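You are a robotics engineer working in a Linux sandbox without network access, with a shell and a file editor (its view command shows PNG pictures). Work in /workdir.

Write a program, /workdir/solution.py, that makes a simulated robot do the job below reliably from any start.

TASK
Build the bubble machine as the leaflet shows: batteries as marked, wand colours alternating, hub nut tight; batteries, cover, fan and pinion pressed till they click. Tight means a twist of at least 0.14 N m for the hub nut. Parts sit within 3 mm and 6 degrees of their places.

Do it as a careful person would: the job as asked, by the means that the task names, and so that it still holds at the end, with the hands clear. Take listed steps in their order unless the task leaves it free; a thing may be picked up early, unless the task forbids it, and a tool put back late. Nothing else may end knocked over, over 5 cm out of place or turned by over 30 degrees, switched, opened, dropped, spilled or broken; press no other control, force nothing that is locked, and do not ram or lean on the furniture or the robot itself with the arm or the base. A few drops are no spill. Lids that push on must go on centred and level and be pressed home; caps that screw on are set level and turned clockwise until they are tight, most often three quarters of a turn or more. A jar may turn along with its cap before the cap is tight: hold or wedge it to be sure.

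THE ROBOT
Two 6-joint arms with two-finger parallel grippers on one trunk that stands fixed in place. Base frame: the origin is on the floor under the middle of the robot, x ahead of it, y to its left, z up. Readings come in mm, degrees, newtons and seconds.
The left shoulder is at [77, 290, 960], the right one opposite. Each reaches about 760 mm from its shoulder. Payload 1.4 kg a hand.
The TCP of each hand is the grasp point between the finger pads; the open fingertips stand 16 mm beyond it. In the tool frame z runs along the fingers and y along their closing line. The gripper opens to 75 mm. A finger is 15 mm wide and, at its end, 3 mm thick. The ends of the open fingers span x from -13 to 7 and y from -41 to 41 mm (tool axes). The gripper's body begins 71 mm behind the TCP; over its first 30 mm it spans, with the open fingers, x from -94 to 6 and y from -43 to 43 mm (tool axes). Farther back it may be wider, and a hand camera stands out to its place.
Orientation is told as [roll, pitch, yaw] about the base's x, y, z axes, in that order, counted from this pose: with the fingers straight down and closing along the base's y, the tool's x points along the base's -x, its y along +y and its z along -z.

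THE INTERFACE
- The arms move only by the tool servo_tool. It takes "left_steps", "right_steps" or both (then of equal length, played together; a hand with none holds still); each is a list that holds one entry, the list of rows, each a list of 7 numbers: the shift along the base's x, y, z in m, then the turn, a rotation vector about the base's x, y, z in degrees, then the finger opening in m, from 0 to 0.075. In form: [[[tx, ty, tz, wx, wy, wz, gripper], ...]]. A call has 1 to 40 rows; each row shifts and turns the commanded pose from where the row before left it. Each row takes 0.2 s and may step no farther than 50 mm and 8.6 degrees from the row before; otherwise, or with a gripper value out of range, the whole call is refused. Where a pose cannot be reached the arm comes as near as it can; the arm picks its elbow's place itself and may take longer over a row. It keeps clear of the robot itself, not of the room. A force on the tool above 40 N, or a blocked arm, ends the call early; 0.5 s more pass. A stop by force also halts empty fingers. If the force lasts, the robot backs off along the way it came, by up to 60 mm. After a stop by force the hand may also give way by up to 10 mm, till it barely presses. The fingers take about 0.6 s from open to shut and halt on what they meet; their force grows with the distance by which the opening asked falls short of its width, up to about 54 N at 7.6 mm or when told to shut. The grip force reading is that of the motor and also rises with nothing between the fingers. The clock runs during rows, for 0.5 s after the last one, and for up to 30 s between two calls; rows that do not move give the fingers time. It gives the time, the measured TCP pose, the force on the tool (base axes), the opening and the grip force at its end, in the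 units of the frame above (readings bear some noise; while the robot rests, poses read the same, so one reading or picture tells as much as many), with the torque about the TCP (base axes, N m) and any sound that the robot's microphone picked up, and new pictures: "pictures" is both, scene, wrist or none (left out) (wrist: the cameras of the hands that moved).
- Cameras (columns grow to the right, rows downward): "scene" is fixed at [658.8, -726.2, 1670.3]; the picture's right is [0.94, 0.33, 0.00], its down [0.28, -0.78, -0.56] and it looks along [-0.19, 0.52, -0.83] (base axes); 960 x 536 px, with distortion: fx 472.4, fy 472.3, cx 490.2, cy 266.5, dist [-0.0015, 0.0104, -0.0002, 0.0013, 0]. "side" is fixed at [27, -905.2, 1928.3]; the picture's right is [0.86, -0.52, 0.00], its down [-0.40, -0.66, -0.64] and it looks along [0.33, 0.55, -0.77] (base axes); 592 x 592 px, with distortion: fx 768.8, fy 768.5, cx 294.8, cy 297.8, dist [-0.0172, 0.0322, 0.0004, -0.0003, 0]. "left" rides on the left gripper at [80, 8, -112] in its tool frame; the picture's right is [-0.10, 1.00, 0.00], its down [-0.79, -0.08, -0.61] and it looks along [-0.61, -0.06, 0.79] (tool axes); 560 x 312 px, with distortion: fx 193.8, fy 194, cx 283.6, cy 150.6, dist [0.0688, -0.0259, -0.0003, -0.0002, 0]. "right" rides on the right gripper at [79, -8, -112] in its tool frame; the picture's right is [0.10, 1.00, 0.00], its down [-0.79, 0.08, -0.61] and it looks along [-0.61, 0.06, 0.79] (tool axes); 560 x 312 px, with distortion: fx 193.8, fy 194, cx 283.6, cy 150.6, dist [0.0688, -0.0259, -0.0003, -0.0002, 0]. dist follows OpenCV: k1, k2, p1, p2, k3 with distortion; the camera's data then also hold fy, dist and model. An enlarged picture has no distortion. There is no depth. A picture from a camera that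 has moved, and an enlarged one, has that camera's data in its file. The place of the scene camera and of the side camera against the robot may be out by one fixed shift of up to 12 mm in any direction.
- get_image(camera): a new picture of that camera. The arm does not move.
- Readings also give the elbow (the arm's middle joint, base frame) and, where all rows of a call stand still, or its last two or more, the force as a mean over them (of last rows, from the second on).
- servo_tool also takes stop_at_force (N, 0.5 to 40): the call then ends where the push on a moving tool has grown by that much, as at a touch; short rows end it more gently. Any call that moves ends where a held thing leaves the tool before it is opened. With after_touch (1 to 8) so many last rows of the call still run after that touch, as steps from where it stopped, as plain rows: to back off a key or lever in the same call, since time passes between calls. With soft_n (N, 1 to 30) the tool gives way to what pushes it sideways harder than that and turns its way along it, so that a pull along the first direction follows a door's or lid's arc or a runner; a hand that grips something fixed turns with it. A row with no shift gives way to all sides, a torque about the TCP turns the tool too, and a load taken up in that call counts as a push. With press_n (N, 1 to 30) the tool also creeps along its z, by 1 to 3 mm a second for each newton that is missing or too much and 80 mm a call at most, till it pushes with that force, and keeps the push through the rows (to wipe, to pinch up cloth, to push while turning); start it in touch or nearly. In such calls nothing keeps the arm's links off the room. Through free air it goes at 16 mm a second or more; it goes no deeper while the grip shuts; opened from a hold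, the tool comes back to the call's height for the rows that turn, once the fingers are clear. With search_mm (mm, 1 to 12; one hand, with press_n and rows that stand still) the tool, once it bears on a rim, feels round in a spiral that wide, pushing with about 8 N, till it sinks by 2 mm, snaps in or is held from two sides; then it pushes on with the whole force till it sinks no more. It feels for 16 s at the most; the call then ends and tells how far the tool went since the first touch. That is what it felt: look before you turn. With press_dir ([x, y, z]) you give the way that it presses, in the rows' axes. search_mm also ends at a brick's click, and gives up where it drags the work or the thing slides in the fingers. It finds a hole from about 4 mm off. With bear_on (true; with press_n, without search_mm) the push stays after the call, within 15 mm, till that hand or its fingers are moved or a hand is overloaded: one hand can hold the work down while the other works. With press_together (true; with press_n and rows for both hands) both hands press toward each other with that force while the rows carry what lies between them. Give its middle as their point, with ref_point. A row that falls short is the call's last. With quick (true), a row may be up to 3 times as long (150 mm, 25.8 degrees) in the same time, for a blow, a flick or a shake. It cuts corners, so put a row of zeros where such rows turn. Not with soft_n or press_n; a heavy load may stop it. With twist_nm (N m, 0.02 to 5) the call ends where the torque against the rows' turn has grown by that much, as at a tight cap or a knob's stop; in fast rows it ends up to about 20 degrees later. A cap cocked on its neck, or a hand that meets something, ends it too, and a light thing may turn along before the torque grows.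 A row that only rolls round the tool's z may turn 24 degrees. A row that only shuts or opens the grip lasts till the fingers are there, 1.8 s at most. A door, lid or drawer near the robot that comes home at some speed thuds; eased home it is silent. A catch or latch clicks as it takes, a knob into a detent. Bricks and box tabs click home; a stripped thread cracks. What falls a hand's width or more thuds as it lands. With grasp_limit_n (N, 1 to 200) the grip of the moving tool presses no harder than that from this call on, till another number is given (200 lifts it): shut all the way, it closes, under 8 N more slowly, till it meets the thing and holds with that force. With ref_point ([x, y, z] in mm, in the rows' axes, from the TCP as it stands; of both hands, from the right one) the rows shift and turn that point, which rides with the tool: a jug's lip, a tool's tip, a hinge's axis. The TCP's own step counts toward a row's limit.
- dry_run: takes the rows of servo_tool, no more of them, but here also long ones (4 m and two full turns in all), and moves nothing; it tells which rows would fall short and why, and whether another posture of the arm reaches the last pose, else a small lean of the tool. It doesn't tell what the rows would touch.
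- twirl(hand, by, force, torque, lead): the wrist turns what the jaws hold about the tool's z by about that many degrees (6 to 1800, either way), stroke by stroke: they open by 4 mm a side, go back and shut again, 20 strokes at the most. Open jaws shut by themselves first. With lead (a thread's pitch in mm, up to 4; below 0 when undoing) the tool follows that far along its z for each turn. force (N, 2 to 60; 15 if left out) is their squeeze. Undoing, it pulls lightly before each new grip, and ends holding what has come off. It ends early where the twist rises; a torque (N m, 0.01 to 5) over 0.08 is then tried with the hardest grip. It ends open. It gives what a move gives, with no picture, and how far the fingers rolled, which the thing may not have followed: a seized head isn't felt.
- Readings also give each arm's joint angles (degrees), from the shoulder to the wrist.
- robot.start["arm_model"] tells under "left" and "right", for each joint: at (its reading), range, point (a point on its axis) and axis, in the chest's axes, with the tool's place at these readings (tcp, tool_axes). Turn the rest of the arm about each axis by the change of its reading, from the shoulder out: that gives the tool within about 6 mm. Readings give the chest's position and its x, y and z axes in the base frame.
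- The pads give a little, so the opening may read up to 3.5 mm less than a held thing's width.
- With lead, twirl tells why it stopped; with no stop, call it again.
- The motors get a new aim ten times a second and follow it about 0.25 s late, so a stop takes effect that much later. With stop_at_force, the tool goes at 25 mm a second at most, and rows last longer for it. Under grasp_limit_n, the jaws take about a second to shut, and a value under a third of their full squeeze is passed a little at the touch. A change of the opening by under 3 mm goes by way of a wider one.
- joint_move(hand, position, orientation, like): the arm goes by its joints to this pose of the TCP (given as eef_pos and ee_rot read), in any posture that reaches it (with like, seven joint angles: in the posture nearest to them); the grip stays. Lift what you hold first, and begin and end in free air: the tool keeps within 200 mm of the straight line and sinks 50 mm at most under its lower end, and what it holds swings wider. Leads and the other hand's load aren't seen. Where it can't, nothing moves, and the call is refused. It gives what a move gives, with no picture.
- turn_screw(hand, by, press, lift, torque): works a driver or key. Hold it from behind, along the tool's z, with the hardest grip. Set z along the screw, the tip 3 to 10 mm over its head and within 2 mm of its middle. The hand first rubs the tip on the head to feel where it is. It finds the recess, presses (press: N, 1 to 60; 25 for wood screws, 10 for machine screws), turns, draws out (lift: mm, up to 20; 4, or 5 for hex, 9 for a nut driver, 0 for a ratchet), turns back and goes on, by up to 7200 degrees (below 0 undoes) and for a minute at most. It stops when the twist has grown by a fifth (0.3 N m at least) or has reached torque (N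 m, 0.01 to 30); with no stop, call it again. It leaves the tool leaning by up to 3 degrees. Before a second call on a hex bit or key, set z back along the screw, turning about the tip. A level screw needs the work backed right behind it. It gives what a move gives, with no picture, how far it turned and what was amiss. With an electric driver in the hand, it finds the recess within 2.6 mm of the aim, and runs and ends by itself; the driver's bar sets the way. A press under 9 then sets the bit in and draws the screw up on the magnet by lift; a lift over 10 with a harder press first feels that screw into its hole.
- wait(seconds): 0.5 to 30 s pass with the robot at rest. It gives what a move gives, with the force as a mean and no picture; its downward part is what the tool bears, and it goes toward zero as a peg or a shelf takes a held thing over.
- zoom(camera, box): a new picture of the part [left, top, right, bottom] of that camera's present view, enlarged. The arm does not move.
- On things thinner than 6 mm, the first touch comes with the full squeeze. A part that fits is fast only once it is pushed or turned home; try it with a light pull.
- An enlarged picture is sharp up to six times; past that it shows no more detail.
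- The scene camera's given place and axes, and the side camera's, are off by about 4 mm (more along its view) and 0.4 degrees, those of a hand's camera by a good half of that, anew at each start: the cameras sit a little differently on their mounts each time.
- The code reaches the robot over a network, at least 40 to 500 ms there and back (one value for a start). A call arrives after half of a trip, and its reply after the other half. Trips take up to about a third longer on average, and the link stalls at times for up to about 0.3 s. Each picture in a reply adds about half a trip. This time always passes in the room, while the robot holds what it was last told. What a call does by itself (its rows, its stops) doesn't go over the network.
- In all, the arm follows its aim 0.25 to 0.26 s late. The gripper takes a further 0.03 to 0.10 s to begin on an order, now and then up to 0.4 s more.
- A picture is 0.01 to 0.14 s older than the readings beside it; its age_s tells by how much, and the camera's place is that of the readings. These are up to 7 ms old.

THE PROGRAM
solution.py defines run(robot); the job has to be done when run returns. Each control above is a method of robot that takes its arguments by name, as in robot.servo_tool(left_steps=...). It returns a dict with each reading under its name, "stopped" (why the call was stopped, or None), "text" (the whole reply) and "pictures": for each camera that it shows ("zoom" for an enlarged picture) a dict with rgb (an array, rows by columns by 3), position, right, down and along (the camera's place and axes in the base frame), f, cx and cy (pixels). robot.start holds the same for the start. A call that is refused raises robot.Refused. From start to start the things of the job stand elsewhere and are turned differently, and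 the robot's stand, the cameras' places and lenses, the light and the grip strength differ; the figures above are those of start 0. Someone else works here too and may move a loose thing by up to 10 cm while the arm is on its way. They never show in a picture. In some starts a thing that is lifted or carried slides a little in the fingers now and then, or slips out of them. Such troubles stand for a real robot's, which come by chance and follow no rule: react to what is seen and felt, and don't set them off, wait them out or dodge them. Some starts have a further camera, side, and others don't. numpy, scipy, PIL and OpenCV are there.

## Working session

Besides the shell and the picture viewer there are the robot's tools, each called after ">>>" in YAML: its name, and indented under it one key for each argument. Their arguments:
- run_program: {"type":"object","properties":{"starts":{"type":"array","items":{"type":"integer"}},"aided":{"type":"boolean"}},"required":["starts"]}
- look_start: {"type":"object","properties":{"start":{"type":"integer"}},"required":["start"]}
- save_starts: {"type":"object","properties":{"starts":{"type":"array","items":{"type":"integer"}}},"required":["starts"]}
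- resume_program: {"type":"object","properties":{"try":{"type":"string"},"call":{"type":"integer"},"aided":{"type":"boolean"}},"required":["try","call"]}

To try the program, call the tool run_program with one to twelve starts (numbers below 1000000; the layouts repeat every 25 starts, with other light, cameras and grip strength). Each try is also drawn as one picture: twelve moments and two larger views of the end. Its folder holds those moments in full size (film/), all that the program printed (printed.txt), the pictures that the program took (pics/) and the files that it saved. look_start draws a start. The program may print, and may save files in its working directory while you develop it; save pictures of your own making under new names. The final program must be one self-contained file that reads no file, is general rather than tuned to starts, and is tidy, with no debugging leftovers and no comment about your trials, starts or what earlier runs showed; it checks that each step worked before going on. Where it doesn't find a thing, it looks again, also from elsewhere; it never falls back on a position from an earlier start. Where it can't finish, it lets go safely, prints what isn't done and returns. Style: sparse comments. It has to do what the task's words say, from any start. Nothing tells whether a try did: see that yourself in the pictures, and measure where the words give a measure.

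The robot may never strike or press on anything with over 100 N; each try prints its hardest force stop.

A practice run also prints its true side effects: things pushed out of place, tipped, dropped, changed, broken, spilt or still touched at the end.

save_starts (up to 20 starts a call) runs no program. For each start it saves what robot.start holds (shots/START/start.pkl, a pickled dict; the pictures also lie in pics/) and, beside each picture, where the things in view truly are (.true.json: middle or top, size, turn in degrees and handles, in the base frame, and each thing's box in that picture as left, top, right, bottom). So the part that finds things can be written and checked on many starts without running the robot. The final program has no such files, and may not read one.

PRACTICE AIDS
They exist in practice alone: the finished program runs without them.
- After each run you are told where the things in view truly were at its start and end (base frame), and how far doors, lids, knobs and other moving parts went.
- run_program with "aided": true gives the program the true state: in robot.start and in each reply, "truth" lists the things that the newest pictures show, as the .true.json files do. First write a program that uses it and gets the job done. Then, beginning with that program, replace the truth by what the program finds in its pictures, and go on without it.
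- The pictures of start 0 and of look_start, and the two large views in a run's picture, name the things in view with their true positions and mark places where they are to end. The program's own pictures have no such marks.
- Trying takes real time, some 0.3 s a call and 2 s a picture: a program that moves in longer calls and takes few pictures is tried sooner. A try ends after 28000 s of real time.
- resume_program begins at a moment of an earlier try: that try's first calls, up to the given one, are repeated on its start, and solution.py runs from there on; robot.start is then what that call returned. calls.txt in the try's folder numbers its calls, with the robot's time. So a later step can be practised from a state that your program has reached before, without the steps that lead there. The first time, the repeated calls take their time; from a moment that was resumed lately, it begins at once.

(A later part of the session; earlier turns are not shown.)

```bash
cd /workdir; cat src/f_arm.py src/g_plan.py
```

```text
# ---------------------------------------------------------------- an arm

class Setback(Exception):
    """A step went wrong and may be tried again."""


class Arm:
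    """Drives one arm by its joints, making up for friction, and learns where its tool truly is."""

    STIFFNESS = np.array([1.5, 1.5, 1.5, 0.21, 0.21, 0.21])  # N m per degree
    PLAY = 0.14  # backlash of the first joint, either way

    def __init__(self, robot, hand):
        self.robot, self.hand = robot, hand
        self.command = self.read_pose(robot.start)
        self.q = joints(hand, self.command)
        # How far each joint's aim runs ahead of it, backward and forward.
        self.trail = np.array([[-0.25, -0.9, -0.7, -0.42, -0.33, -0.26], [0.25, 0.78, 0.45, 0.35, 0.33, 0.26]])
        self.told_mount = inv(self.command) @ View(robot.start["pictures"][hand]).T
        self.mount = self.told_mount
        self.forget()
        self.opening = 75.0
        self.load = None
        self.heard = ""
        self.note(robot.start)

    def forget(self):
        """The flaws are six joint offsets, a shift of the whole arm and the wrist's sag."""
        self.flaws, self.nudge = np.zeros(10), np.eye(4)
        self.doubt = np.diag(np.array([0.5, 0.5, 0.5, 4, 3, 4, 25, 25, 10, 0.7]) ** 2)

    def read_pose(self, reply):
        T = shift(*reply[self.hand + "_eef_pos"])
        T[:3, :3] = Rotation.from_euler("xyz", reply[self.hand + "_ee_rot"], degrees=True).as_matrix()
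        return T @ DOWN

    def note(self, reply):
        self.motors = joints(self.hand, self.read_pose(reply))
        self.q = np.r_[np.clip(self.q[0], self.motors[0] - self.PLAY, self.motors[0] + self.PLAY), self.motors[1:]]
        self.heard += "".join(line for line in reply["text"].splitlines() if line.startswith("heard"))
        self.width = reply[self.hand + "_width"]
        self.force = np.array(reply.get(self.hand + "_mean force", reply[self.hand + "_ft_force"]), float)
        self.moment = np.array(reply[self.hand + "_moment"], float)

    def offsets(self, q, flaws):
        return flaws[:6] + np.multiply.outer(np.sin(np.radians(q[..., 1:4].sum(-1))), (0, 0, 0, flaws[9], 0, 0))

    def pose(self, q=None, flaws=None):
        q, flaws = self.q if q is None else q, self.flaws if flaws is None else flaws
        return self.nudge @ shift(*flaws[6:9]) @ forward(self.hand, q + self.offsets(q, flaws))

    def solve(self, T):
        q = joints(self.hand, shift(*-self.flaws[6:9]) @ inv(self.nudge) @ T)
        return q - self.offsets(q - self.flaws[:6], self.flaws)

    def jacobian(self, q, point):
        T = self.pose(q) @ shift(*point)
        return np.array([gap(T, self.pose(q + 0.01 * e) @ shift(*point)) for e in np.eye(6)]).T / 0.01

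    def learn(self, T, covariance):
        """Corrects the flaws by a measured pose of the tool."""
        self.nudge = np.eye(4)
        now = self.pose()
        slopes = np.array([gap(now, self.pose(flaws=self.flaws + 0.01 * e)) for e in np.eye(10)]).T / 0.01
        noise = covariance + np.diag([1.2, 1.2, 1.2, 0.25, 0.25, 0.2]) ** 2
        gain = self.doubt @ slopes.T @ inv(slopes @ self.doubt @ slopes.T + noise)
        self.flaws = self.flaws + gain @ gap(now, T)
        self.doubt = self.doubt - gain @ slopes @ self.doubt

    def assume(self, T):
        """Takes a measured pose for true, as long as the tool stays about here."""
        self.nudge = T @ inv(self.pose()) @ self.nudge

    def held(self):
        return Thing(self.load.kind, self.pose() @ self.load.T)

    def bones(self, q=None):
        """Points along the middle of the arm's links, of the hand and of its camera."""
        q = self.q if q is None else q
        shoulder = shift(*SHOULDER[self.hand] + self.flaws[6:9]) @ rz(q[0])
        elbow = shoulder @ shift(20) @ ry(q[1]) @ shift(z=UPPER)
        hand = carry(self.pose(q), [WRIST, (75, 0, -120), (-65, 0, -90), (0, 0, -20)])
        chain = np.array([pos(shoulder), pos(elbow), pos(elbow @ ry(q[2] - 90) @ shift(245, 0, 60)), *hand])
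        return np.linspace(chain[:-1], chain[1:], 5, axis=1)

    def facing(self, point, yaw, lean, distance, above=0.0):
        """The tool's pose in which its camera has a point in the middle of its picture, or by a share above."""
        T = tool(point, yaw, lean)
        return shift(*point - carry(T @ self.mount, (0, -above * distance, distance))) @ T

    def off_trunk(self, T):
        """How far the fingers and the camera stay ahead of the robot's trunk."""
        x, _, z = np.moveaxis(np.array([pos(T), pos(T @ self.told_mount)]) - self.flaws[6:9], -1, 0)
        return (x - 194 + np.interp(z, (885, 920, 1040, 1140), (0, 35, 35, 135))).min(0)

    def spare(self, T):
        """Roughly how many degrees the arm has to spare in a pose."""
        return np.minimum(slack(self.solve(T)), 2 + self.off_trunk(T) / 2)

    def within_reach(self, T):
        """The pose itself or, where the arm cannot take it, the next best at the same height."""
        for _ in range(60):
            q = self.solve(T)
            swing = rz(q[0])[:3, :3]
            if q[2] < LOWEST[2] + 3:
                T = moved(T, np.r_[-4 * swing[:, 0], 0, 0, 0])
            elif q[3] > HIGHEST[3] - 1.5:
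                T = moved(T, np.r_[0, 0, 0, 1.5 * swing[:, 1]])
            elif self.off_trunk(T) < -3:
                T = shift(3) @ T
            else:
                break
        return T

    def drive(self, aims, rest=0, **options):
        """Plays these joint aims, then rows that stand still. The robot takes rows to 0.1 mm and 0.01 degrees."""
        rows = []
        for aim in aims:
            goal = forward(self.hand, np.clip(aim, LOWEST, HIGHEST))
            step = gap(self.command, goal)
            for n in range(int(max(norm(step[:3]) / 48, norm(step[3:]) / 8.3)) + 1, 0, -1):
                step = gap(self.command, goal) / n
                rows.append(np.r_[step[:3].round(1), step[3:].round(2)])
                self.command = moved(self.command, rows[-1])
        rows = [[*(row[:3] / 1000).tolist(), *row[3:].tolist(), float(self.opening) / 1000]
                for row in rows + [np.zeros(6)] * rest]
        for first in range(0, len(rows), 40):
            reply = self.robot.servo_tool(**{self.hand + "_steps": [rows[first:first + 40]]}, **options)
            self.note(reply)
            if reply["stopped"]:
                self.command = self.read_pose(reply)
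                if "left the tool" in reply["text"]:
                    self.width = 0.0
                raise Setback(reply["stopped"])
            if "out of reach" in reply["text"]:
                self.reset_command(reply)
                raise Setback("the arm cannot go there")

    def reset_command(self, reply):
        """After rows that fell short the commanded pose is unknown, so it is set anew."""
        self.command = self.read_pose(reply)
        self.note(self.robot.joint_move(hand=self.hand, position=reply[self.hand + "_eef_pos"],
                                        orientation=reply[self.hand + "_ee_rot"], like=reply[self.hand + "_joint angles"]))

    def follow(self, path, push=None, rest=0, **options):
        """Moves through joint angles, each led by its friction; push gives further torques for each."""
        aims, way, before = [], np.zeros(6), self.q
        for k, q in enumerate(path):
            q = q + (0 if push is None else push[k] / self.STIFFNESS)
            way = np.clip(way + (q - before) / 0.04, -1, 1)
            aims.append(q + self.trail.mean(0) + way * ((self.trail[1] - self.trail[0]) / 2 + self.PLAY * np.eye(6)[0]))
            before = q
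        self.drive(aims, rest, **options)
        if push is None and norm(self.force) < 2.5:
            for j in np.flatnonzero(abs(way) == 1):
                side = int(way[j] > 0)
                self.trail[side, j] += 0.25 * np.clip(aims[-1][j] - self.motors[j] - self.trail[side, j], -0.4, 0.4)

    def line(self, start, end, pace):
        step = gap(start, end)
        n = int(max(norm(step[:3]) / pace, norm(step[3:]) / 5)) + 1
        return [self.solve(self.within_reach(moved(start, step * (k + 1) / n))) for k in range(n)]

    def glide(self, path):
        """The same way, cut into rows that start and end gently."""
        poses = [self.pose(q) for q in path]
        steps = np.array([gap(a, b) for a, b in zip(poses, poses[1:])])
        rows = np.r_[0, np.cumsum(np.maximum(norm(steps[:, :3], axis=1) / 30, norm(steps[:, 3:], axis=1) / 5))]
        marks = rows[-1] * np.sin(np.linspace(0, np.pi / 2, int(rows[-1] + min(rows[-1], 2)) + 2)[1:]) ** 2
        return list(np.array([np.interp(marks, rows, angles) for angles in np.transpose(path)]).T)

    def go(self, T, point=PAD, pace=12.0, rest=0):
        """Moves straight. The wrist sticks over small angles, so there the big joints alone place the point."""
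        path = np.array(self.line(self.pose(), T, pace))
        wanted = carry(self.pose(path[-1]), point)
        goal = np.where(abs(path[-1] - self.q) < (0, 0, 0, 0.4, 0.4, 0.4), self.q, path[-1])
        goal[:3] += np.linalg.solve(self.jacobian(goal, point)[:3, :3], wanted - carry(self.pose(goal), point))
        if abs(goal - path[-1]).max() < 1:
            path += np.outer(np.arange(1, len(path) + 1) / len(path), goal - path[-1])
        self.follow(path, rest=rest)

    def push(self, point, force, twist=0.0, path=None, **options):
        """Presses a point of the tool down with a force in N and twists clockwise by N m, here or along a path."""
        shares, path = (np.ones(len(path)), path) if path else ((0.5, 1), [self.q] * 2)
        wrench = np.array([0, 0, -np.degrees(force) / 1000, 0, 0, -twist])
        self.follow(path, [share * wrench @ self.jacobian(q, point) for share, q in zip(shares, path)], 2, **options)

    def grip(self, opening, **options):
        self.opening = float(np.clip(opening, 0, 75))
        self.drive([], 2, **options)

    def look(self, points=None, border=6.0):
        """A picture from the hand's camera, enlarged round these points if any."""
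        if points is None:
            picture = self.robot.get_image(camera=self.hand)["pictures"][self.hand]
        else:
            wide = View(self.robot.start["pictures"][self.hand])
            wide.T = self.pose() @ self.mount
            picture = self.robot.zoom(camera=self.hand, box=wide.box(points, border))["pictures"]["zoom"]
        view = View(picture)
        view.T, view.doubt = self.pose() @ self.mount, 2.5
        self.mask_hand(view)
        return view

    def mask_hand(self, view):
        levels = (16.5, 2, -11.6, -18, -36, -52, -71)
        for side, pair in itertools.product((-1, 1), zip(levels, levels[1:])):
            view.cover(carry(self.pose(), [(x, side * (self.width / 2 + y), z) for z in pair
                                           for x in (finger_section(z)[0], 7) for y in (0.7, finger_section(z)[1] + 0.5)]))
        view.cover(carry(self.pose(), list(itertools.product((-94, 7), (-62, 62), (-68, -110)))))

    def mask_arm(self, view):
        ball = 55 * unit(np.array(list(itertools.product((-1, 0, 1), repeat=3))))
        for bone in self.bones():
            view.cover(np.vstack([bone[0] + ball, bone[-1] + ball]))

    def find_fingers(self):
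        """Measures where the camera sits on the hand, from the open fingers' outline."""
        views = [self.look(carry(self.pose(), [(0, side * 42, 16), (0, side * 42, -25)])) for side in (-1, 1)]
        views.insert(0, self.look())
        for view in views:
            view.T, view.blind[:] = self.told_mount, 0
        fit = Fit(views, [(FINGERS, np.eye(4))], self.told_mount, [2, 2, 3, 0.2, 0.2, 0.2])
        fit.search(14, [np.array([0, 0, z, 0, 0, 0]) for z in range(-9, 10, 3)])
        if fit.score > 0.4:
            self.mount = inv(fit.change()) @ self.told_mount
        return fit.score > 0.4


# ---------------------------------------------------------------- planning grasps

def clearance(points, things):
    """Each point's distance from the table and from these things."""
    room = points[:, 2] - TABLE
    for thing in things:
        near = norm(points - thing.middle, axis=1) < thing.kind.radius + 25
        if near.any():
            room[near] = np.minimum(room[near], thing.kind.shape.distance(carry(inv(thing.T), points[near])))
    return room


class Station:
    """A pose of a part, with the cost of each way in which each arm can hold it there and lift it clear."""

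    def __init__(self, kind, T, arms, things, seat=False, holds=None):
        self.T, self.things, self.seat, self.grips = T, things, seat, holds or kind.grips
        self.tools = T @ kind.turns[:, None] @ np.array([grip.tool for grip in self.grips])
        rise = 15 + seat * kind.entry
        steep = (self.tools[..., 2, 2] < -0.45) & (abs(self.tools[..., 2, 1]) < 0.36)
        steep &= np.array([grip.firm or not seat for grip in self.grips])
        tools = self.tools[steep]
        lean = np.degrees(np.arcsin(-tools[:, 2, 0]))
        self.costs = {}
        self.checked = np.zeros(steep.shape, bool)
        for arm in arms:
            q = arm.solve(tools)
            spare = np.minimum(arm.spare(tools), arm.spare(shift(z=rise) @ tools))
            cost = ((lean - 10) / 22) ** 2 + (q[:, 5] / 80) ** 2 + 25 * tools[:, 2, 1] ** 2 + 10 / np.maximum(spare, 1)
            cost += ((60 if seat else 35) / np.maximum(q[:, 2] - KINK, 12)) ** 2
            self.costs[arm] = np.full(steep.shape, np.inf)
            self.costs[arm][steep] = np.where(spare > 2.5, cost, np.inf)

    def check(self, arm, index, least=0.7):
        """Makes sure that the cheapest turn of a grip leaves the hand clear; tells whether that was known."""
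        known = True
        while True:
            turn = self.costs[arm][:, index].argmin()
            if self.checked[turn, index] or np.isinf(self.costs[arm][turn, index]):
                return known
            grip = self.grips[index]
            points = carry(self.tools[turn, index], hand_points(grip.width + (3.5 if self.seat else 2 * grip.room)))
            margins = (clearance(points, self.things) / HAND_MARGIN).min()
            for costs in self.costs.values():
                costs[turn, index] += np.inf if margins < least else 2 * max(2.6 - margins, 0) ** 2
            self.checked[turn, index], known = True, False

    def tool(self, arm, index):
        return self.tools[self.costs[arm][:, index].argmin(), index]


Move = collections.namedtuple("Move", "arm grip take give station cost")


def route(kind, stations, arms):
    """The cheapest chain of moves from the first station to the last; empty if there is none."""
    own = np.array([grip.cost for grip in kind.grips]) + 5
    while True:
        best = np.array([[station.costs[arm].min(0) for arm in arms] for station in stations])
        total, came = np.r_[0.0, np.full(len(stations) - 1, np.inf)], {}
        for _ in range(4):
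            leaving = total[:, None, None] + best
            arriving = (leaving.min(0) + own + best).reshape(len(stations), -1)
            for b in np.flatnonzero(arriving.min(1) < total):
                side, index = divmod(arriving[b].argmin(), len(own))
                total[b], came[b] = arriving[b].min(), (leaving[:, side, index].argmin(), arms[side], index)
        moves, known, b = [], True, len(stations) - 1
        while b in came:
            a, arm, index = came[b]
            known &= stations[a].check(arm, index) & stations[b].check(arm, index)
            moves.insert(0, Move(arm, kind.grips[index], stations[a].tool(arm, index), stations[b].tool(arm, index),
                                 stations[b], total[b]))
            b = a
        if known:
            return moves


def free_places(area, things, radius):
    """Roomy places on the table: some that both arms reach and some near each."""
    low, high = area.min(0), area.max(0)
    grid = np.array([(x, y, TABLE + 8) for x in np.arange(low[0], high[0], 12) for y in np.arange(low[1], high[1], 12)
                     if cv2.pointPolygonTest(area, (float(x), float(y)), False) >= 0])
    room = np.min([thing.kind.shape.distance(carry(inv(thing.T), grid)) for thing in things], 0) - radius
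    reach = [norm((grid - SHOULDER[hand])[:, :2], axis=1) for hand in HANDS]
    places = []
    for distance in (np.maximum(*reach), np.maximum(*reach), *reach):
        merit = np.minimum(room, 35) - abs(distance - 430) / 5 - 1e3 * (room < 8)
        for place in places:
            merit -= 1e3 * (norm(grid[:, :2] - place, axis=1) < 50)
        if merit.max() > -500:
            places.append(grid[merit.argmax(), :2])
    return places


def resting_poses(thing, things, area):
    """Poses in which a thing could be set down on the table: the right way up, or as it lies."""
    kind = thing.kind
    return [shift(*place, TABLE) @ rz(yaw) @ shift(*-carry(rest, kind.middle)[:2]) @ rest
            for place in free_places(area, things, kind.radius) for rest in kind.rests
            if rest is kind.rests[0] or rest[2, :3] @ thing.T[2, :3] > 0.9 for yaw in kind.yaws(rest, 30)]


def plan(thing, seat, arms, things, area):
    """How to bring a thing to its seat: in one move, or by way of the table, where it is gripped anew."""
    kind = thing.kind
    ends = [Station(kind, thing.T, arms, things), Station(kind, seat, arms, things, True)]
    moves = route(kind, ends, arms)
    if moves and moves[-1].cost < 16:
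        return moves
    stops = [Station(kind, T, arms, things) for T in resting_poses(thing, things, area)]
    return route(kind, [ends[0], *stops, ends[1]], arms)


def plan_fetch(thing, arms, things, area):
    """The best single move that brings a thing to a free place near the robot, if there is any."""
    here = Station(thing.kind, thing.T, arms, things)
    routes = [route(thing.kind, [here, Station(thing.kind, T, arms, things)], arms) for T in resting_poses(thing, things, area)]
    return min(sum(routes, []), key=lambda move: move.cost, default=None)


def best_pose(arm, poses, things, seat=False):
    """Of these poses for the held part and their look-alikes, the one that suits the arm best."""
    grip = Grip(inv(arm.load.T), arm.width + 1, 2, 0, True)
    stations = [Station(arm.load.kind, T, [arm], things, seat, [grip]) for T in poses]
    for station in stations:
        station.check(arm, 0, 0.1)
    best = min(stations, key=lambda station: station.costs[arm].min(), default=None)
    if best is None or np.isinf(best.costs[arm].min()):
        raise Setback("it sits badly in the fingers")
    return best.tool(arm, 0) @ arm.load.T


def plan_drag(thing, arms, things):
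    """An arm, the pose in which its shut fingers bear on a thing, and the shift that brings the thing nearer."""
    kind, shut = thing.kind, hand_points(0)
    spots = np.unique(np.vstack([carry(thing.T @ T, kind.touches) for T in kind.turns]).round(), axis=0) if kind.touches else []
    options = []
    for arm, point, lean, spin in itertools.product(arms, spots, range(20, 68, 3), (0, -65, 65)):
        T = tool(point, heading(point - SHOULDER[arm.hand]), lean) @ rz(spin)
        tips = carry(T, shut[shut[:, 2] > 15.9])
        T = shift(*point - tips[tips[:, 2] < tips[:, 2].min() + 0.5].mean(0)) @ T
        spare = arm.spare(shift(z=10) @ T)
        if spare > 3:
            options.append((100 / spare + norm(point - thing.middle) / 12 + abs(spin) / 60, arm, T))
    for _, arm, T in sorted(options, key=lambda option: option[0]):
        points = carry(T, shut[shut[:, 2] < 0])
        if clearance(points, things).min() < 3 or clearance(points, [thing]).min() < 1:
            continue
        inward = heading(SHOULDER[arm.hand] - pos(T))
        points = np.vstack([points, carry(shift(z=12) @ thing.T, kind.points)])
        pulls = []
        for angle in range(-45, 46, 15):
            room = 12.0
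            for length in range(10, 111, 10):
                pull = carry(rz(inward + angle), (length, 0, 0))
                room = min(room, clearance(points + pull, things).min())
                pulls.append((length * np.cos(np.radians(angle)) + 8 * room, pull))
        return arm, T, max(pulls, key=lambda pull: pull[0])[1]
    raise Setback("it is out of reach")
```

```bash
cd /workdir; cat src/h_bench.py src/z_dev.py
```

```text
# ---------------------------------------------------------------- the work bench

SURE = 0.25
ELBOW_ROOM = 170.0
PARKS = ({"left": ((220, 480, 990), 40), "right": ((220, -480, 990), -40)},
         {"left": ((230, 240, 1000), -15), "right": ((190, -130, 1000), 50)})


class Bench:
    """Keeps track of what stands where, and brings the arms from place to place."""

    def __init__(self, robot):
        self.robot = robot
        self.arms = [Arm(robot, hand) for hand in HANDS]
        self.cameras = {name: View(picture) for name, picture in robot.start["pictures"].items() if name not in HANDS}
        self.registered = set()
        self.fitted, self.loose = [], []

    @property
    def things(self):
        return self.fitted + self.loose

    def other(self, arm):
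        return self.arms[arm is self.arms[0]]

    def apart(self, arm, path):
        """How near an arm comes to the other one along these joint angles."""
        there = self.other(arm).bones().reshape(-1, 1, 3)
        return min(norm(arm.bones(q).reshape(-1, 3) - there, axis=2).min() for q in path)

    def room(self, arm, T):
        """The gap that the hand and its load keep from the table and from all on it."""
        points = hand_points(max(arm.width, arm.opening))[::3]
        if arm.load:
            points = np.vstack([points, carry(arm.load.T, arm.load.kind.points)])
        points = carry(T, points)
        return min(clearance(points, self.things).min(), points[:, 2].min() - TABLE - 42)

    def travel(self, arm, goal, land=True):
        """Up, across and, to land, down."""
        start = arm.pose()
        for height in np.arange(min(start[2, 3], goal[2, 3], 985), 1000, 15):
            over = [shift(z=max(height - T[2, 3], 0)) @ T for T in (start, arm.nudge @ goal)]
            ends = [arm.solve(arm.within_reach(T)) for T in over]
            across = list(np.linspace(*ends, int(abs(ends[1] - ends[0]).max() / 2.5) + 2))
            if all(self.room(arm, arm.pose(q)) > 16 for q in across):
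                break
        across = [arm.solve(arm.within_reach(arm.pose(q))) for q in across]
        legs = [[arm.q] + arm.line(start, over[0], 8), across, across[-1:] + arm.line(over[1], arm.nudge @ goal, 8)]
        if self.apart(arm, sum(legs, [])) < min(ELBOW_ROOM, self.apart(arm, [arm.q]) - 3):
            self.park(self.other(arm))
        path = [q for leg in legs[:2 + land] if abs(leg[-1] - leg[0]).max() > 0.05 for q in arm.glide(leg)]
        if norm(pos(goal) - pos(start)) > 100:
            arm.nudge = np.eye(4)
        arm.follow(path, rest=1)

    def park(self, arm, parks=PARKS[0]):
        goal = tool(*parks[arm.hand])
        if norm(pos(goal) - pos(arm.pose())) > 30:
            self.travel(arm, goal)

    def locate(self, arm, views, things, doubt=(2.0, 0.5), radius=0):
        """Measures where a hand is among these things, and puts its views right."""
        frame = shift(*pos(arm.pose()))
        things = things or self.fitted
        blockers = [each.held().body for each in self.arms if each.load]
        fit = Fit(views, [thing.body for thing in things], frame, np.repeat(doubt, 3), blockers)
        fit = fit.search(radius, keep=2) if radius else fit.refine((1.0, 0.6, 0.35))
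        log("locate", fit, arm.hand)  #D
        if fit.score > 0.25:
            arm.assume(inv(fit.change()) @ arm.pose())
            for view in views:
                view.T = inv(fit.change()) @ view.T
        return fit

    def displace(self, thing, change):
        """Moves a part of the machine with all that stands on it."""
        thing.T = change @ thing.T
        for each in self.fitted:
            if each.parent is thing:
                self.displace(each, change)

    def follow_base(self, view):
        """Looks whether the machine has been shifted and notes it. Tells by how much, or None if it is not seen."""
        base = self.fitted[0]
        scale = view.scale(base.middle)
        blockers = [arm.held().body for arm in self.arms if arm.load]
        for reach, yaws in ((12, [0]), (115, range(-42, 43, 6))):
            sigma = [reach, reach, view.doubt, view.doubt / 5, view.doubt / 5, reach / 4]
            fit = Fit([view], [thing.body for thing in self.fitted], shift(*base.middle), sigma, blockers)
            fit.search(reach * scale, [np.r_[np.zeros(5), yaw] for yaw in yaws], 2 + len(yaws) // 5, max(1.5 * scale, 1),
                       (3, 2, 1.3, 0.8, 0.5))
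            log("base", fit)  #D
            if fit.score > 0.33 and fit.count > 120:
                distance = norm(fit.d[[0, 1, 5]] * (1, 1, 3))
                if distance > 6:
                    log("BASE MOVED", None, fit.d)  #D
                    self.displace(base, fit.change(fit.d * (1, 1, 0, 0, 0, 1)))
                return distance
        return None

    def calibrate(self, arm):
        """Learns an arm's flaws by looking at the base from several sides."""
        arm.forget()
        base = self.fitted[0]
        radial = heading(base.middle - SHOULDER[arm.hand])
        side = np.sign(SHOULDER[arm.hand][1])
        good = 0
        for yaw, lean, distance in ((0, 10, 290), (35, 15, 240), (-30, 10, 240), (0, 30, 260), (15, 0, 260), (-15, 20, 250)):
            self.travel(arm, arm.facing(base.middle, radial + side * yaw, lean, distance + 40 * (good == 0)))
            view = arm.look()
            fit = Fit([view], [base.body], shift(*pos(arm.pose())), [20, 20, 15, 5, 5, 5])
            turns = itertools.product((-4, 0, 4), repeat=3) if good < 2 else [(0, 0, 0)]
            fit.search(45 if good < 2 else 15, [np.r_[0, 0, 0, w] for w in turns], 5, widths=(4, 3, 2, 1.3, 0.8, 0.5))
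            log("calibrate", fit, arm.hand)  #D
            if fit.score < 0.3:
                continue
            arm.assume(inv(fit.change()) @ arm.pose())
            view.T = inv(fit.change()) @ view.T
            fit = self.locate(arm, [arm.look(base.middle[None], 70), view], [base], (5, 2))
            if fit.score > 0.35:
                arm.learn(arm.pose(), 4 * inv(fit.information))
                good += 1
            if good == 4:
                break
        return good > 2

    def watch(self, worker, thing):
        """Brings the other hand's camera to where it sees a thing from the side; None if there is no such place."""
        arm = self.other(worker)
        sight = unit(pos(worker.pose() @ worker.mount) - thing.middle)
        points = carry(thing.T, thing.kind.points[::4])

        def cost(T):
            q, eye = arm.solve(T), pos(T @ arm.mount)
            ahead = unit(carry(inv(T @ arm.mount), thing.middle))
            if arm.spare(T) < 6 or abs(ahead[0]) > 0.17 or ahead[2] < 0.95 or self.apart(arm, [q]) < ELBOW_ROOM + 10:
                return np.inf
            hidden = np.any([each.kind.shape.hides(carry(inv(each.T), points), carry(inv(each.T), eye))
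                             for each in self.fitted], 0)
            return 2 * (unit(eye - thing.middle) @ sight) ** 2 + norm(eye - thing.middle) / 300 + 2 * hidden.mean()

        poses = [arm.facing(thing.middle, *how) for how in itertools.product(range(-120, 121, 15), (8, 22), (290, 340, 400))]
        costs = [cost(T) for T in poses]
        now = cost(arm.pose())
        for k in np.argsort(costs):
            if costs[k] + 0.4 >= now:
                break
            if self.room(arm, poses[k]) > 20 and self.apart(arm, np.linspace(arm.q, arm.solve(poses[k]), 12)[1:]) > ELBOW_ROOM:
                self.travel(arm, poses[k])
                return arm
        return arm if now < np.inf else None

    def overlook(self, camera, box):
        view = View(self.robot.zoom(camera=camera, box=box)["pictures"]["zoom"])
        view.T, view.doubt = self.cameras[camera].T, 0.0
        for arm in self.arms:
            arm.mask_arm(view)
        return view

    def register(self, camera):
        """Finds the base in a fixed camera's picture, and by it the camera's true place."""
        wide = View(self.robot.get_image(camera=camera)["pictures"][camera])
        for arm in self.arms:
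            arm.mask_arm(wide)
        for guess in self.fitted[:1] or spot(wide, [BASE])[:3]:
            base = Thing(BASE, shift(z=TABLE + DECK - guess.T[2, 3]) @ upright(guess.T))
            view = self.overlook(camera, wide.box(carry(base.T, BASE.points), 30))
            fit = Fit([view], [base.body], view.T, [8, 8, 12, 0.6, 0.6, 0.6]).search(
                35 * view.scale(base.middle), cell=2.0, widths=(3, 2, 1.3, 0.8, 0.5, 0.35))
            log("register", fit, camera)  #D
            if fit.score > 0.3:
                self.cameras[camera].T = inv(fit.change()) @ view.T
                self.registered.add(camera)
                self.fitted = self.fitted or [base]
                return

    def missing(self):
        """The kinds of which fewer have been found than the kit has."""
        found = collections.Counter(thing.kind for thing in self.things if thing.score > SURE)
        return list(collections.Counter(step[0] for step in STEPS) - found)

    def review(self, view, near=None, toppled=False):
        """Forgets the things that a view shows to be gone, and adds those that were missing."""
        shares = colour_shares(view.rgb)
        for thing in list(self.loose):
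            if in_view(view, thing, self.things) > 0.9 and thing.kind.radius * view.scale(thing.middle) > 12:
                inside = silhouette(view, thing)
                if sum(shares[name][inside] for name in thing.kind.colours).mean() < 0.2:
                    log("gone", None, thing.kind.name)  #D
                    self.loose.remove(thing)
        sure = [thing for thing in self.things if thing.score > SURE]
        found = [thing for thing in spot(view, self.missing(), sure, near, toppled) if thing.score > 0.16]
        wanted = collections.Counter(step[0] for step in STEPS) - collections.Counter(each.kind for each in self.fitted)
        things = [each for each in self.loose if each in sure] + distinct([each for each in self.loose if each not in sure] + found)
        self.loose = [each for kind, n in wanted.items() for each in [thing for thing in things if thing.kind is kind][:n]]

    def scan(self, camera, toppled):
        """Looks over the table through a fixed camera, tile by tile."""
        wide = self.cameras[camera]
        grid = np.array(list(itertools.product(range(220, 821, 30), range(-750, 751, 30), [TABLE])))
        grid = grid[np.min([norm((grid - SHOULDER[hand])[:, :2], axis=1) for hand in HANDS], 0) < 790]
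        grid = grid[wide.shows(wide.project(grid), 12)]
        grid = grid[norm(grid - self.fitted[0].middle, axis=1).argsort()]
        pixels = wide.project(grid)
        size = wide.size * min(wide.scale(grid[0]) / 1.3, 0.9)
        covers = (abs(pixels[:, None] - pixels) < size / 2 - 35 * wide.scale(grid)[:, None]).all(2)
        left = np.linspace(1, 0.1, len(grid)) ** 2
        while (covers @ left).any() and self.missing():
            best = (covers @ left).argmax()
            left[covers[best]] = 0
            corner = np.clip(pixels[best] - size / 2, 0, wide.size - size)
            self.review(self.overlook(camera, [int(n) for n in np.r_[corner, corner + size]]), toppled=toppled)

    def peek(self, point):
        """Looks at a place from near by."""
        arm = min(self.arms, key=lambda arm: norm(point - SHOULDER[arm.hand]))
        way = point - SHOULDER[arm.hand]
        arm.opening = 75.0
        self.travel(arm, arm.facing(point, heading(way), np.interp(norm(way[:2]), (380, 680), (0, 32)), 250, 0.25))
        view = arm.look()
        self.locate(arm, [view], [each for each in self.things if norm(each.middle - point) < 250], (4, 0.7), 8)
        self.review(arm.look(point[None], 70), toppled=True)
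        self.review(view, toppled=True)
        return arm

    def check_base(self):
        """By how much the fixed cameras show the machine to have been shifted."""
        for camera in sorted(self.registered):
            box = self.cameras[camera].box(carry(self.fitted[0].T, BASE.points), 80)
            distance = self.follow_base(self.overlook(camera, box))
            if distance is not None:
                return distance
        return None

    def survey(self, toppled=False):
        """Looks for the base and for all parts that are missing, with the arms out of the way."""
        for parks in PARKS:
            for arm in self.arms:
                self.park(arm, parks)
            for camera in self.cameras:
                if camera not in self.registered and (not self.fitted or self.check_base() is not None):
                    self.register(camera)
            seen = self.fitted and self.check_base() is not None
            for camera in sorted(self.registered):
                self.scan(camera, toppled)
            if seen and not self.missing():
                return

    def seek(self, kind, hint=None):
        """Looks for a part: where it was last, then from above, then all over the table from near by."""
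        def lacking():
            return kind in self.missing()

        if hint is not None and lacking():
            self.peek(np.r_[hint[:2], TABLE + 10])
        if lacking():
            self.survey(True)
        places = [*carry(self.fitted[0].T, [(-90, 30, 0), (0, -130, 0), (100, 30, 0), (0, 190, 0)]),
                  *itertools.product((350, 580), (-560, -320, 240, 480), [TABLE])]
        for place in places:
            if lacking():
                self.peek(np.array(place, float))


# ---- dev only
import pickle, time, traceback, sys, base64, zlib
np.set_printoptions(precision=2, suppress=True, linewidth=200)
DEV = dict(n=0, t=0.0, fits=[], calls=[], out=None, states={}, b=None)
SHAPE_NAMES = {id(FINGERS): ("fingers", 0)}
for _k in KINDS + [BASE]:
    SHAPE_NAMES[id(_k.detail)] = (_k.name, 1)
    SHAPE_NAMES[id(_k.shape)] = (_k.name, 0)


def log(tag, fit=None, *words):
    line = f"[{DEV['n']} {DEV['t']:.0f}s] {tag} " + " ".join(f"{w:.2f}" if isinstance(w, float) else str(w) for w in words)
    if fit is not None:
        line += f" #{len(DEV['fits'])} score {fit.score:.2f} n{fit.count} d{fit.d} sd{np.sqrt(np.diag(inv(fit.information)))}"
        DEV["fits"].append(dict(tag=tag, n=DEV["n"], views=[(v.id, v.T.copy(), cv2.imencode(".png", v.blind)[1]) for v in fit.views],
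                                bodies=[(SHAPE_NAMES[id(s)], T) for s, T in fit.bodies],
                                blockers=[(SHAPE_NAMES[id(s)], T) for s, T in fit.blockers],
                                frame=fit.frame, prior=fit.prior, d=fit.d, score=fit.score))
    if DEV["out"]:
        DEV["out"].write(line + "\n")
        DEV["out"].flush()


_view_init = View.__init__


def _view(self, picture):
    _view_init(self, picture)
    self.id = picture.get("id")


View.__init__ = _view


class Spy:
    def __init__(self, robot):
        self.robot, self.start, self.Refused = robot, robot.start, robot.Refused
        if "STATE" in globals():
            DEV["n"] = FIRST
            self.start = dict(self.wait(seconds=0.5))
            self.start["pictures"] = {c: self.get_image(camera=c)["pictures"][c] for c in [*HANDS, *pickle.loads(STATE)["cams"]]}

    def __getattr__(self, name):
        def call(**k):
            r = getattr(self.robot, name)(**k)
            DEV["n"] += 1
            DEV["t"] = r.get("t", DEV["t"])
            for c, p in (r.get("pictures") or {}).items():
                p["id"] = DEV["n"]
            DEV["calls"].append((DEV["n"], name, k, {a: b for a, b in r.items() if a != "pictures"}))
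            odd = [l for l in r["text"].split("\n") if not l.startswith(("t:", "left_", "right_", "chest", "left joints", "right joints"))]
            if odd and name not in ("zoom", "get_image"):
                log("SAID", None, " | ".join(odd))
            return r
        return call


def snapshot(b):
    pack = lambda t: t and (t.kind.name, t.T, t.score)
    return pickle.dumps(dict(
        fitted=[pack(t) for t in b.fitted], loose=[pack(t) for t in b.loose], cams={c: v.T for c, v in b.cameras.items()},
        rest={k: v for k, v in b.__dict__.items() if k in ("registered", "area")},
        arms=[{**{k: v for k, v in a.__dict__.items() if k != "robot"}, "load": pack(a.load)} for a in b.arms]))


def checkpoint(b):
    DEV["states"][DEV["n"]] = snapshot(b)


def restore(b, data):
    s = pickle.loads(data)
    kinds = {k.name: k for k in KINDS + [BASE]}
    unpack = lambda t: t and Thing(kinds[t[0]], t[1], t[2])
    b.fitted, b.loose = [unpack(t) for t in s["fitted"]], [unpack(t) for t in s["loose"]]
    for c, T in s["cams"].items():
        b.cameras[c].T = T
    b.__dict__.update(s["rest"])
    for t in b.fitted[1:]:
        t.parent = next(f for f in b.fitted if f.kind is next(s[1] for s in STEPS if s[0] is t.kind))
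    for a, d in zip(b.arms, s["arms"]):
        a.__dict__.update({**d, "load": unpack(d["load"])})


_run = globals().get("run")


def run(robot):
    DEV["out"] = open("log.txt", "w")
    t0 = time.time()
    try:
        globals().get("experiment", _run)(Spy(robot))
    except Exception:
        print(traceback.format_exc()[-200:])
        log(traceback.format_exc())
    finally:
        print(f"calls {DEV['n']} sim {DEV['t']:.0f} wall {time.time() - t0:.0f} cpu {time.process_time():.0f}")
        pickle.dump({k: DEV[k] for k in ("fits", "calls", "states")}, open("log.pkl", "wb"))
```

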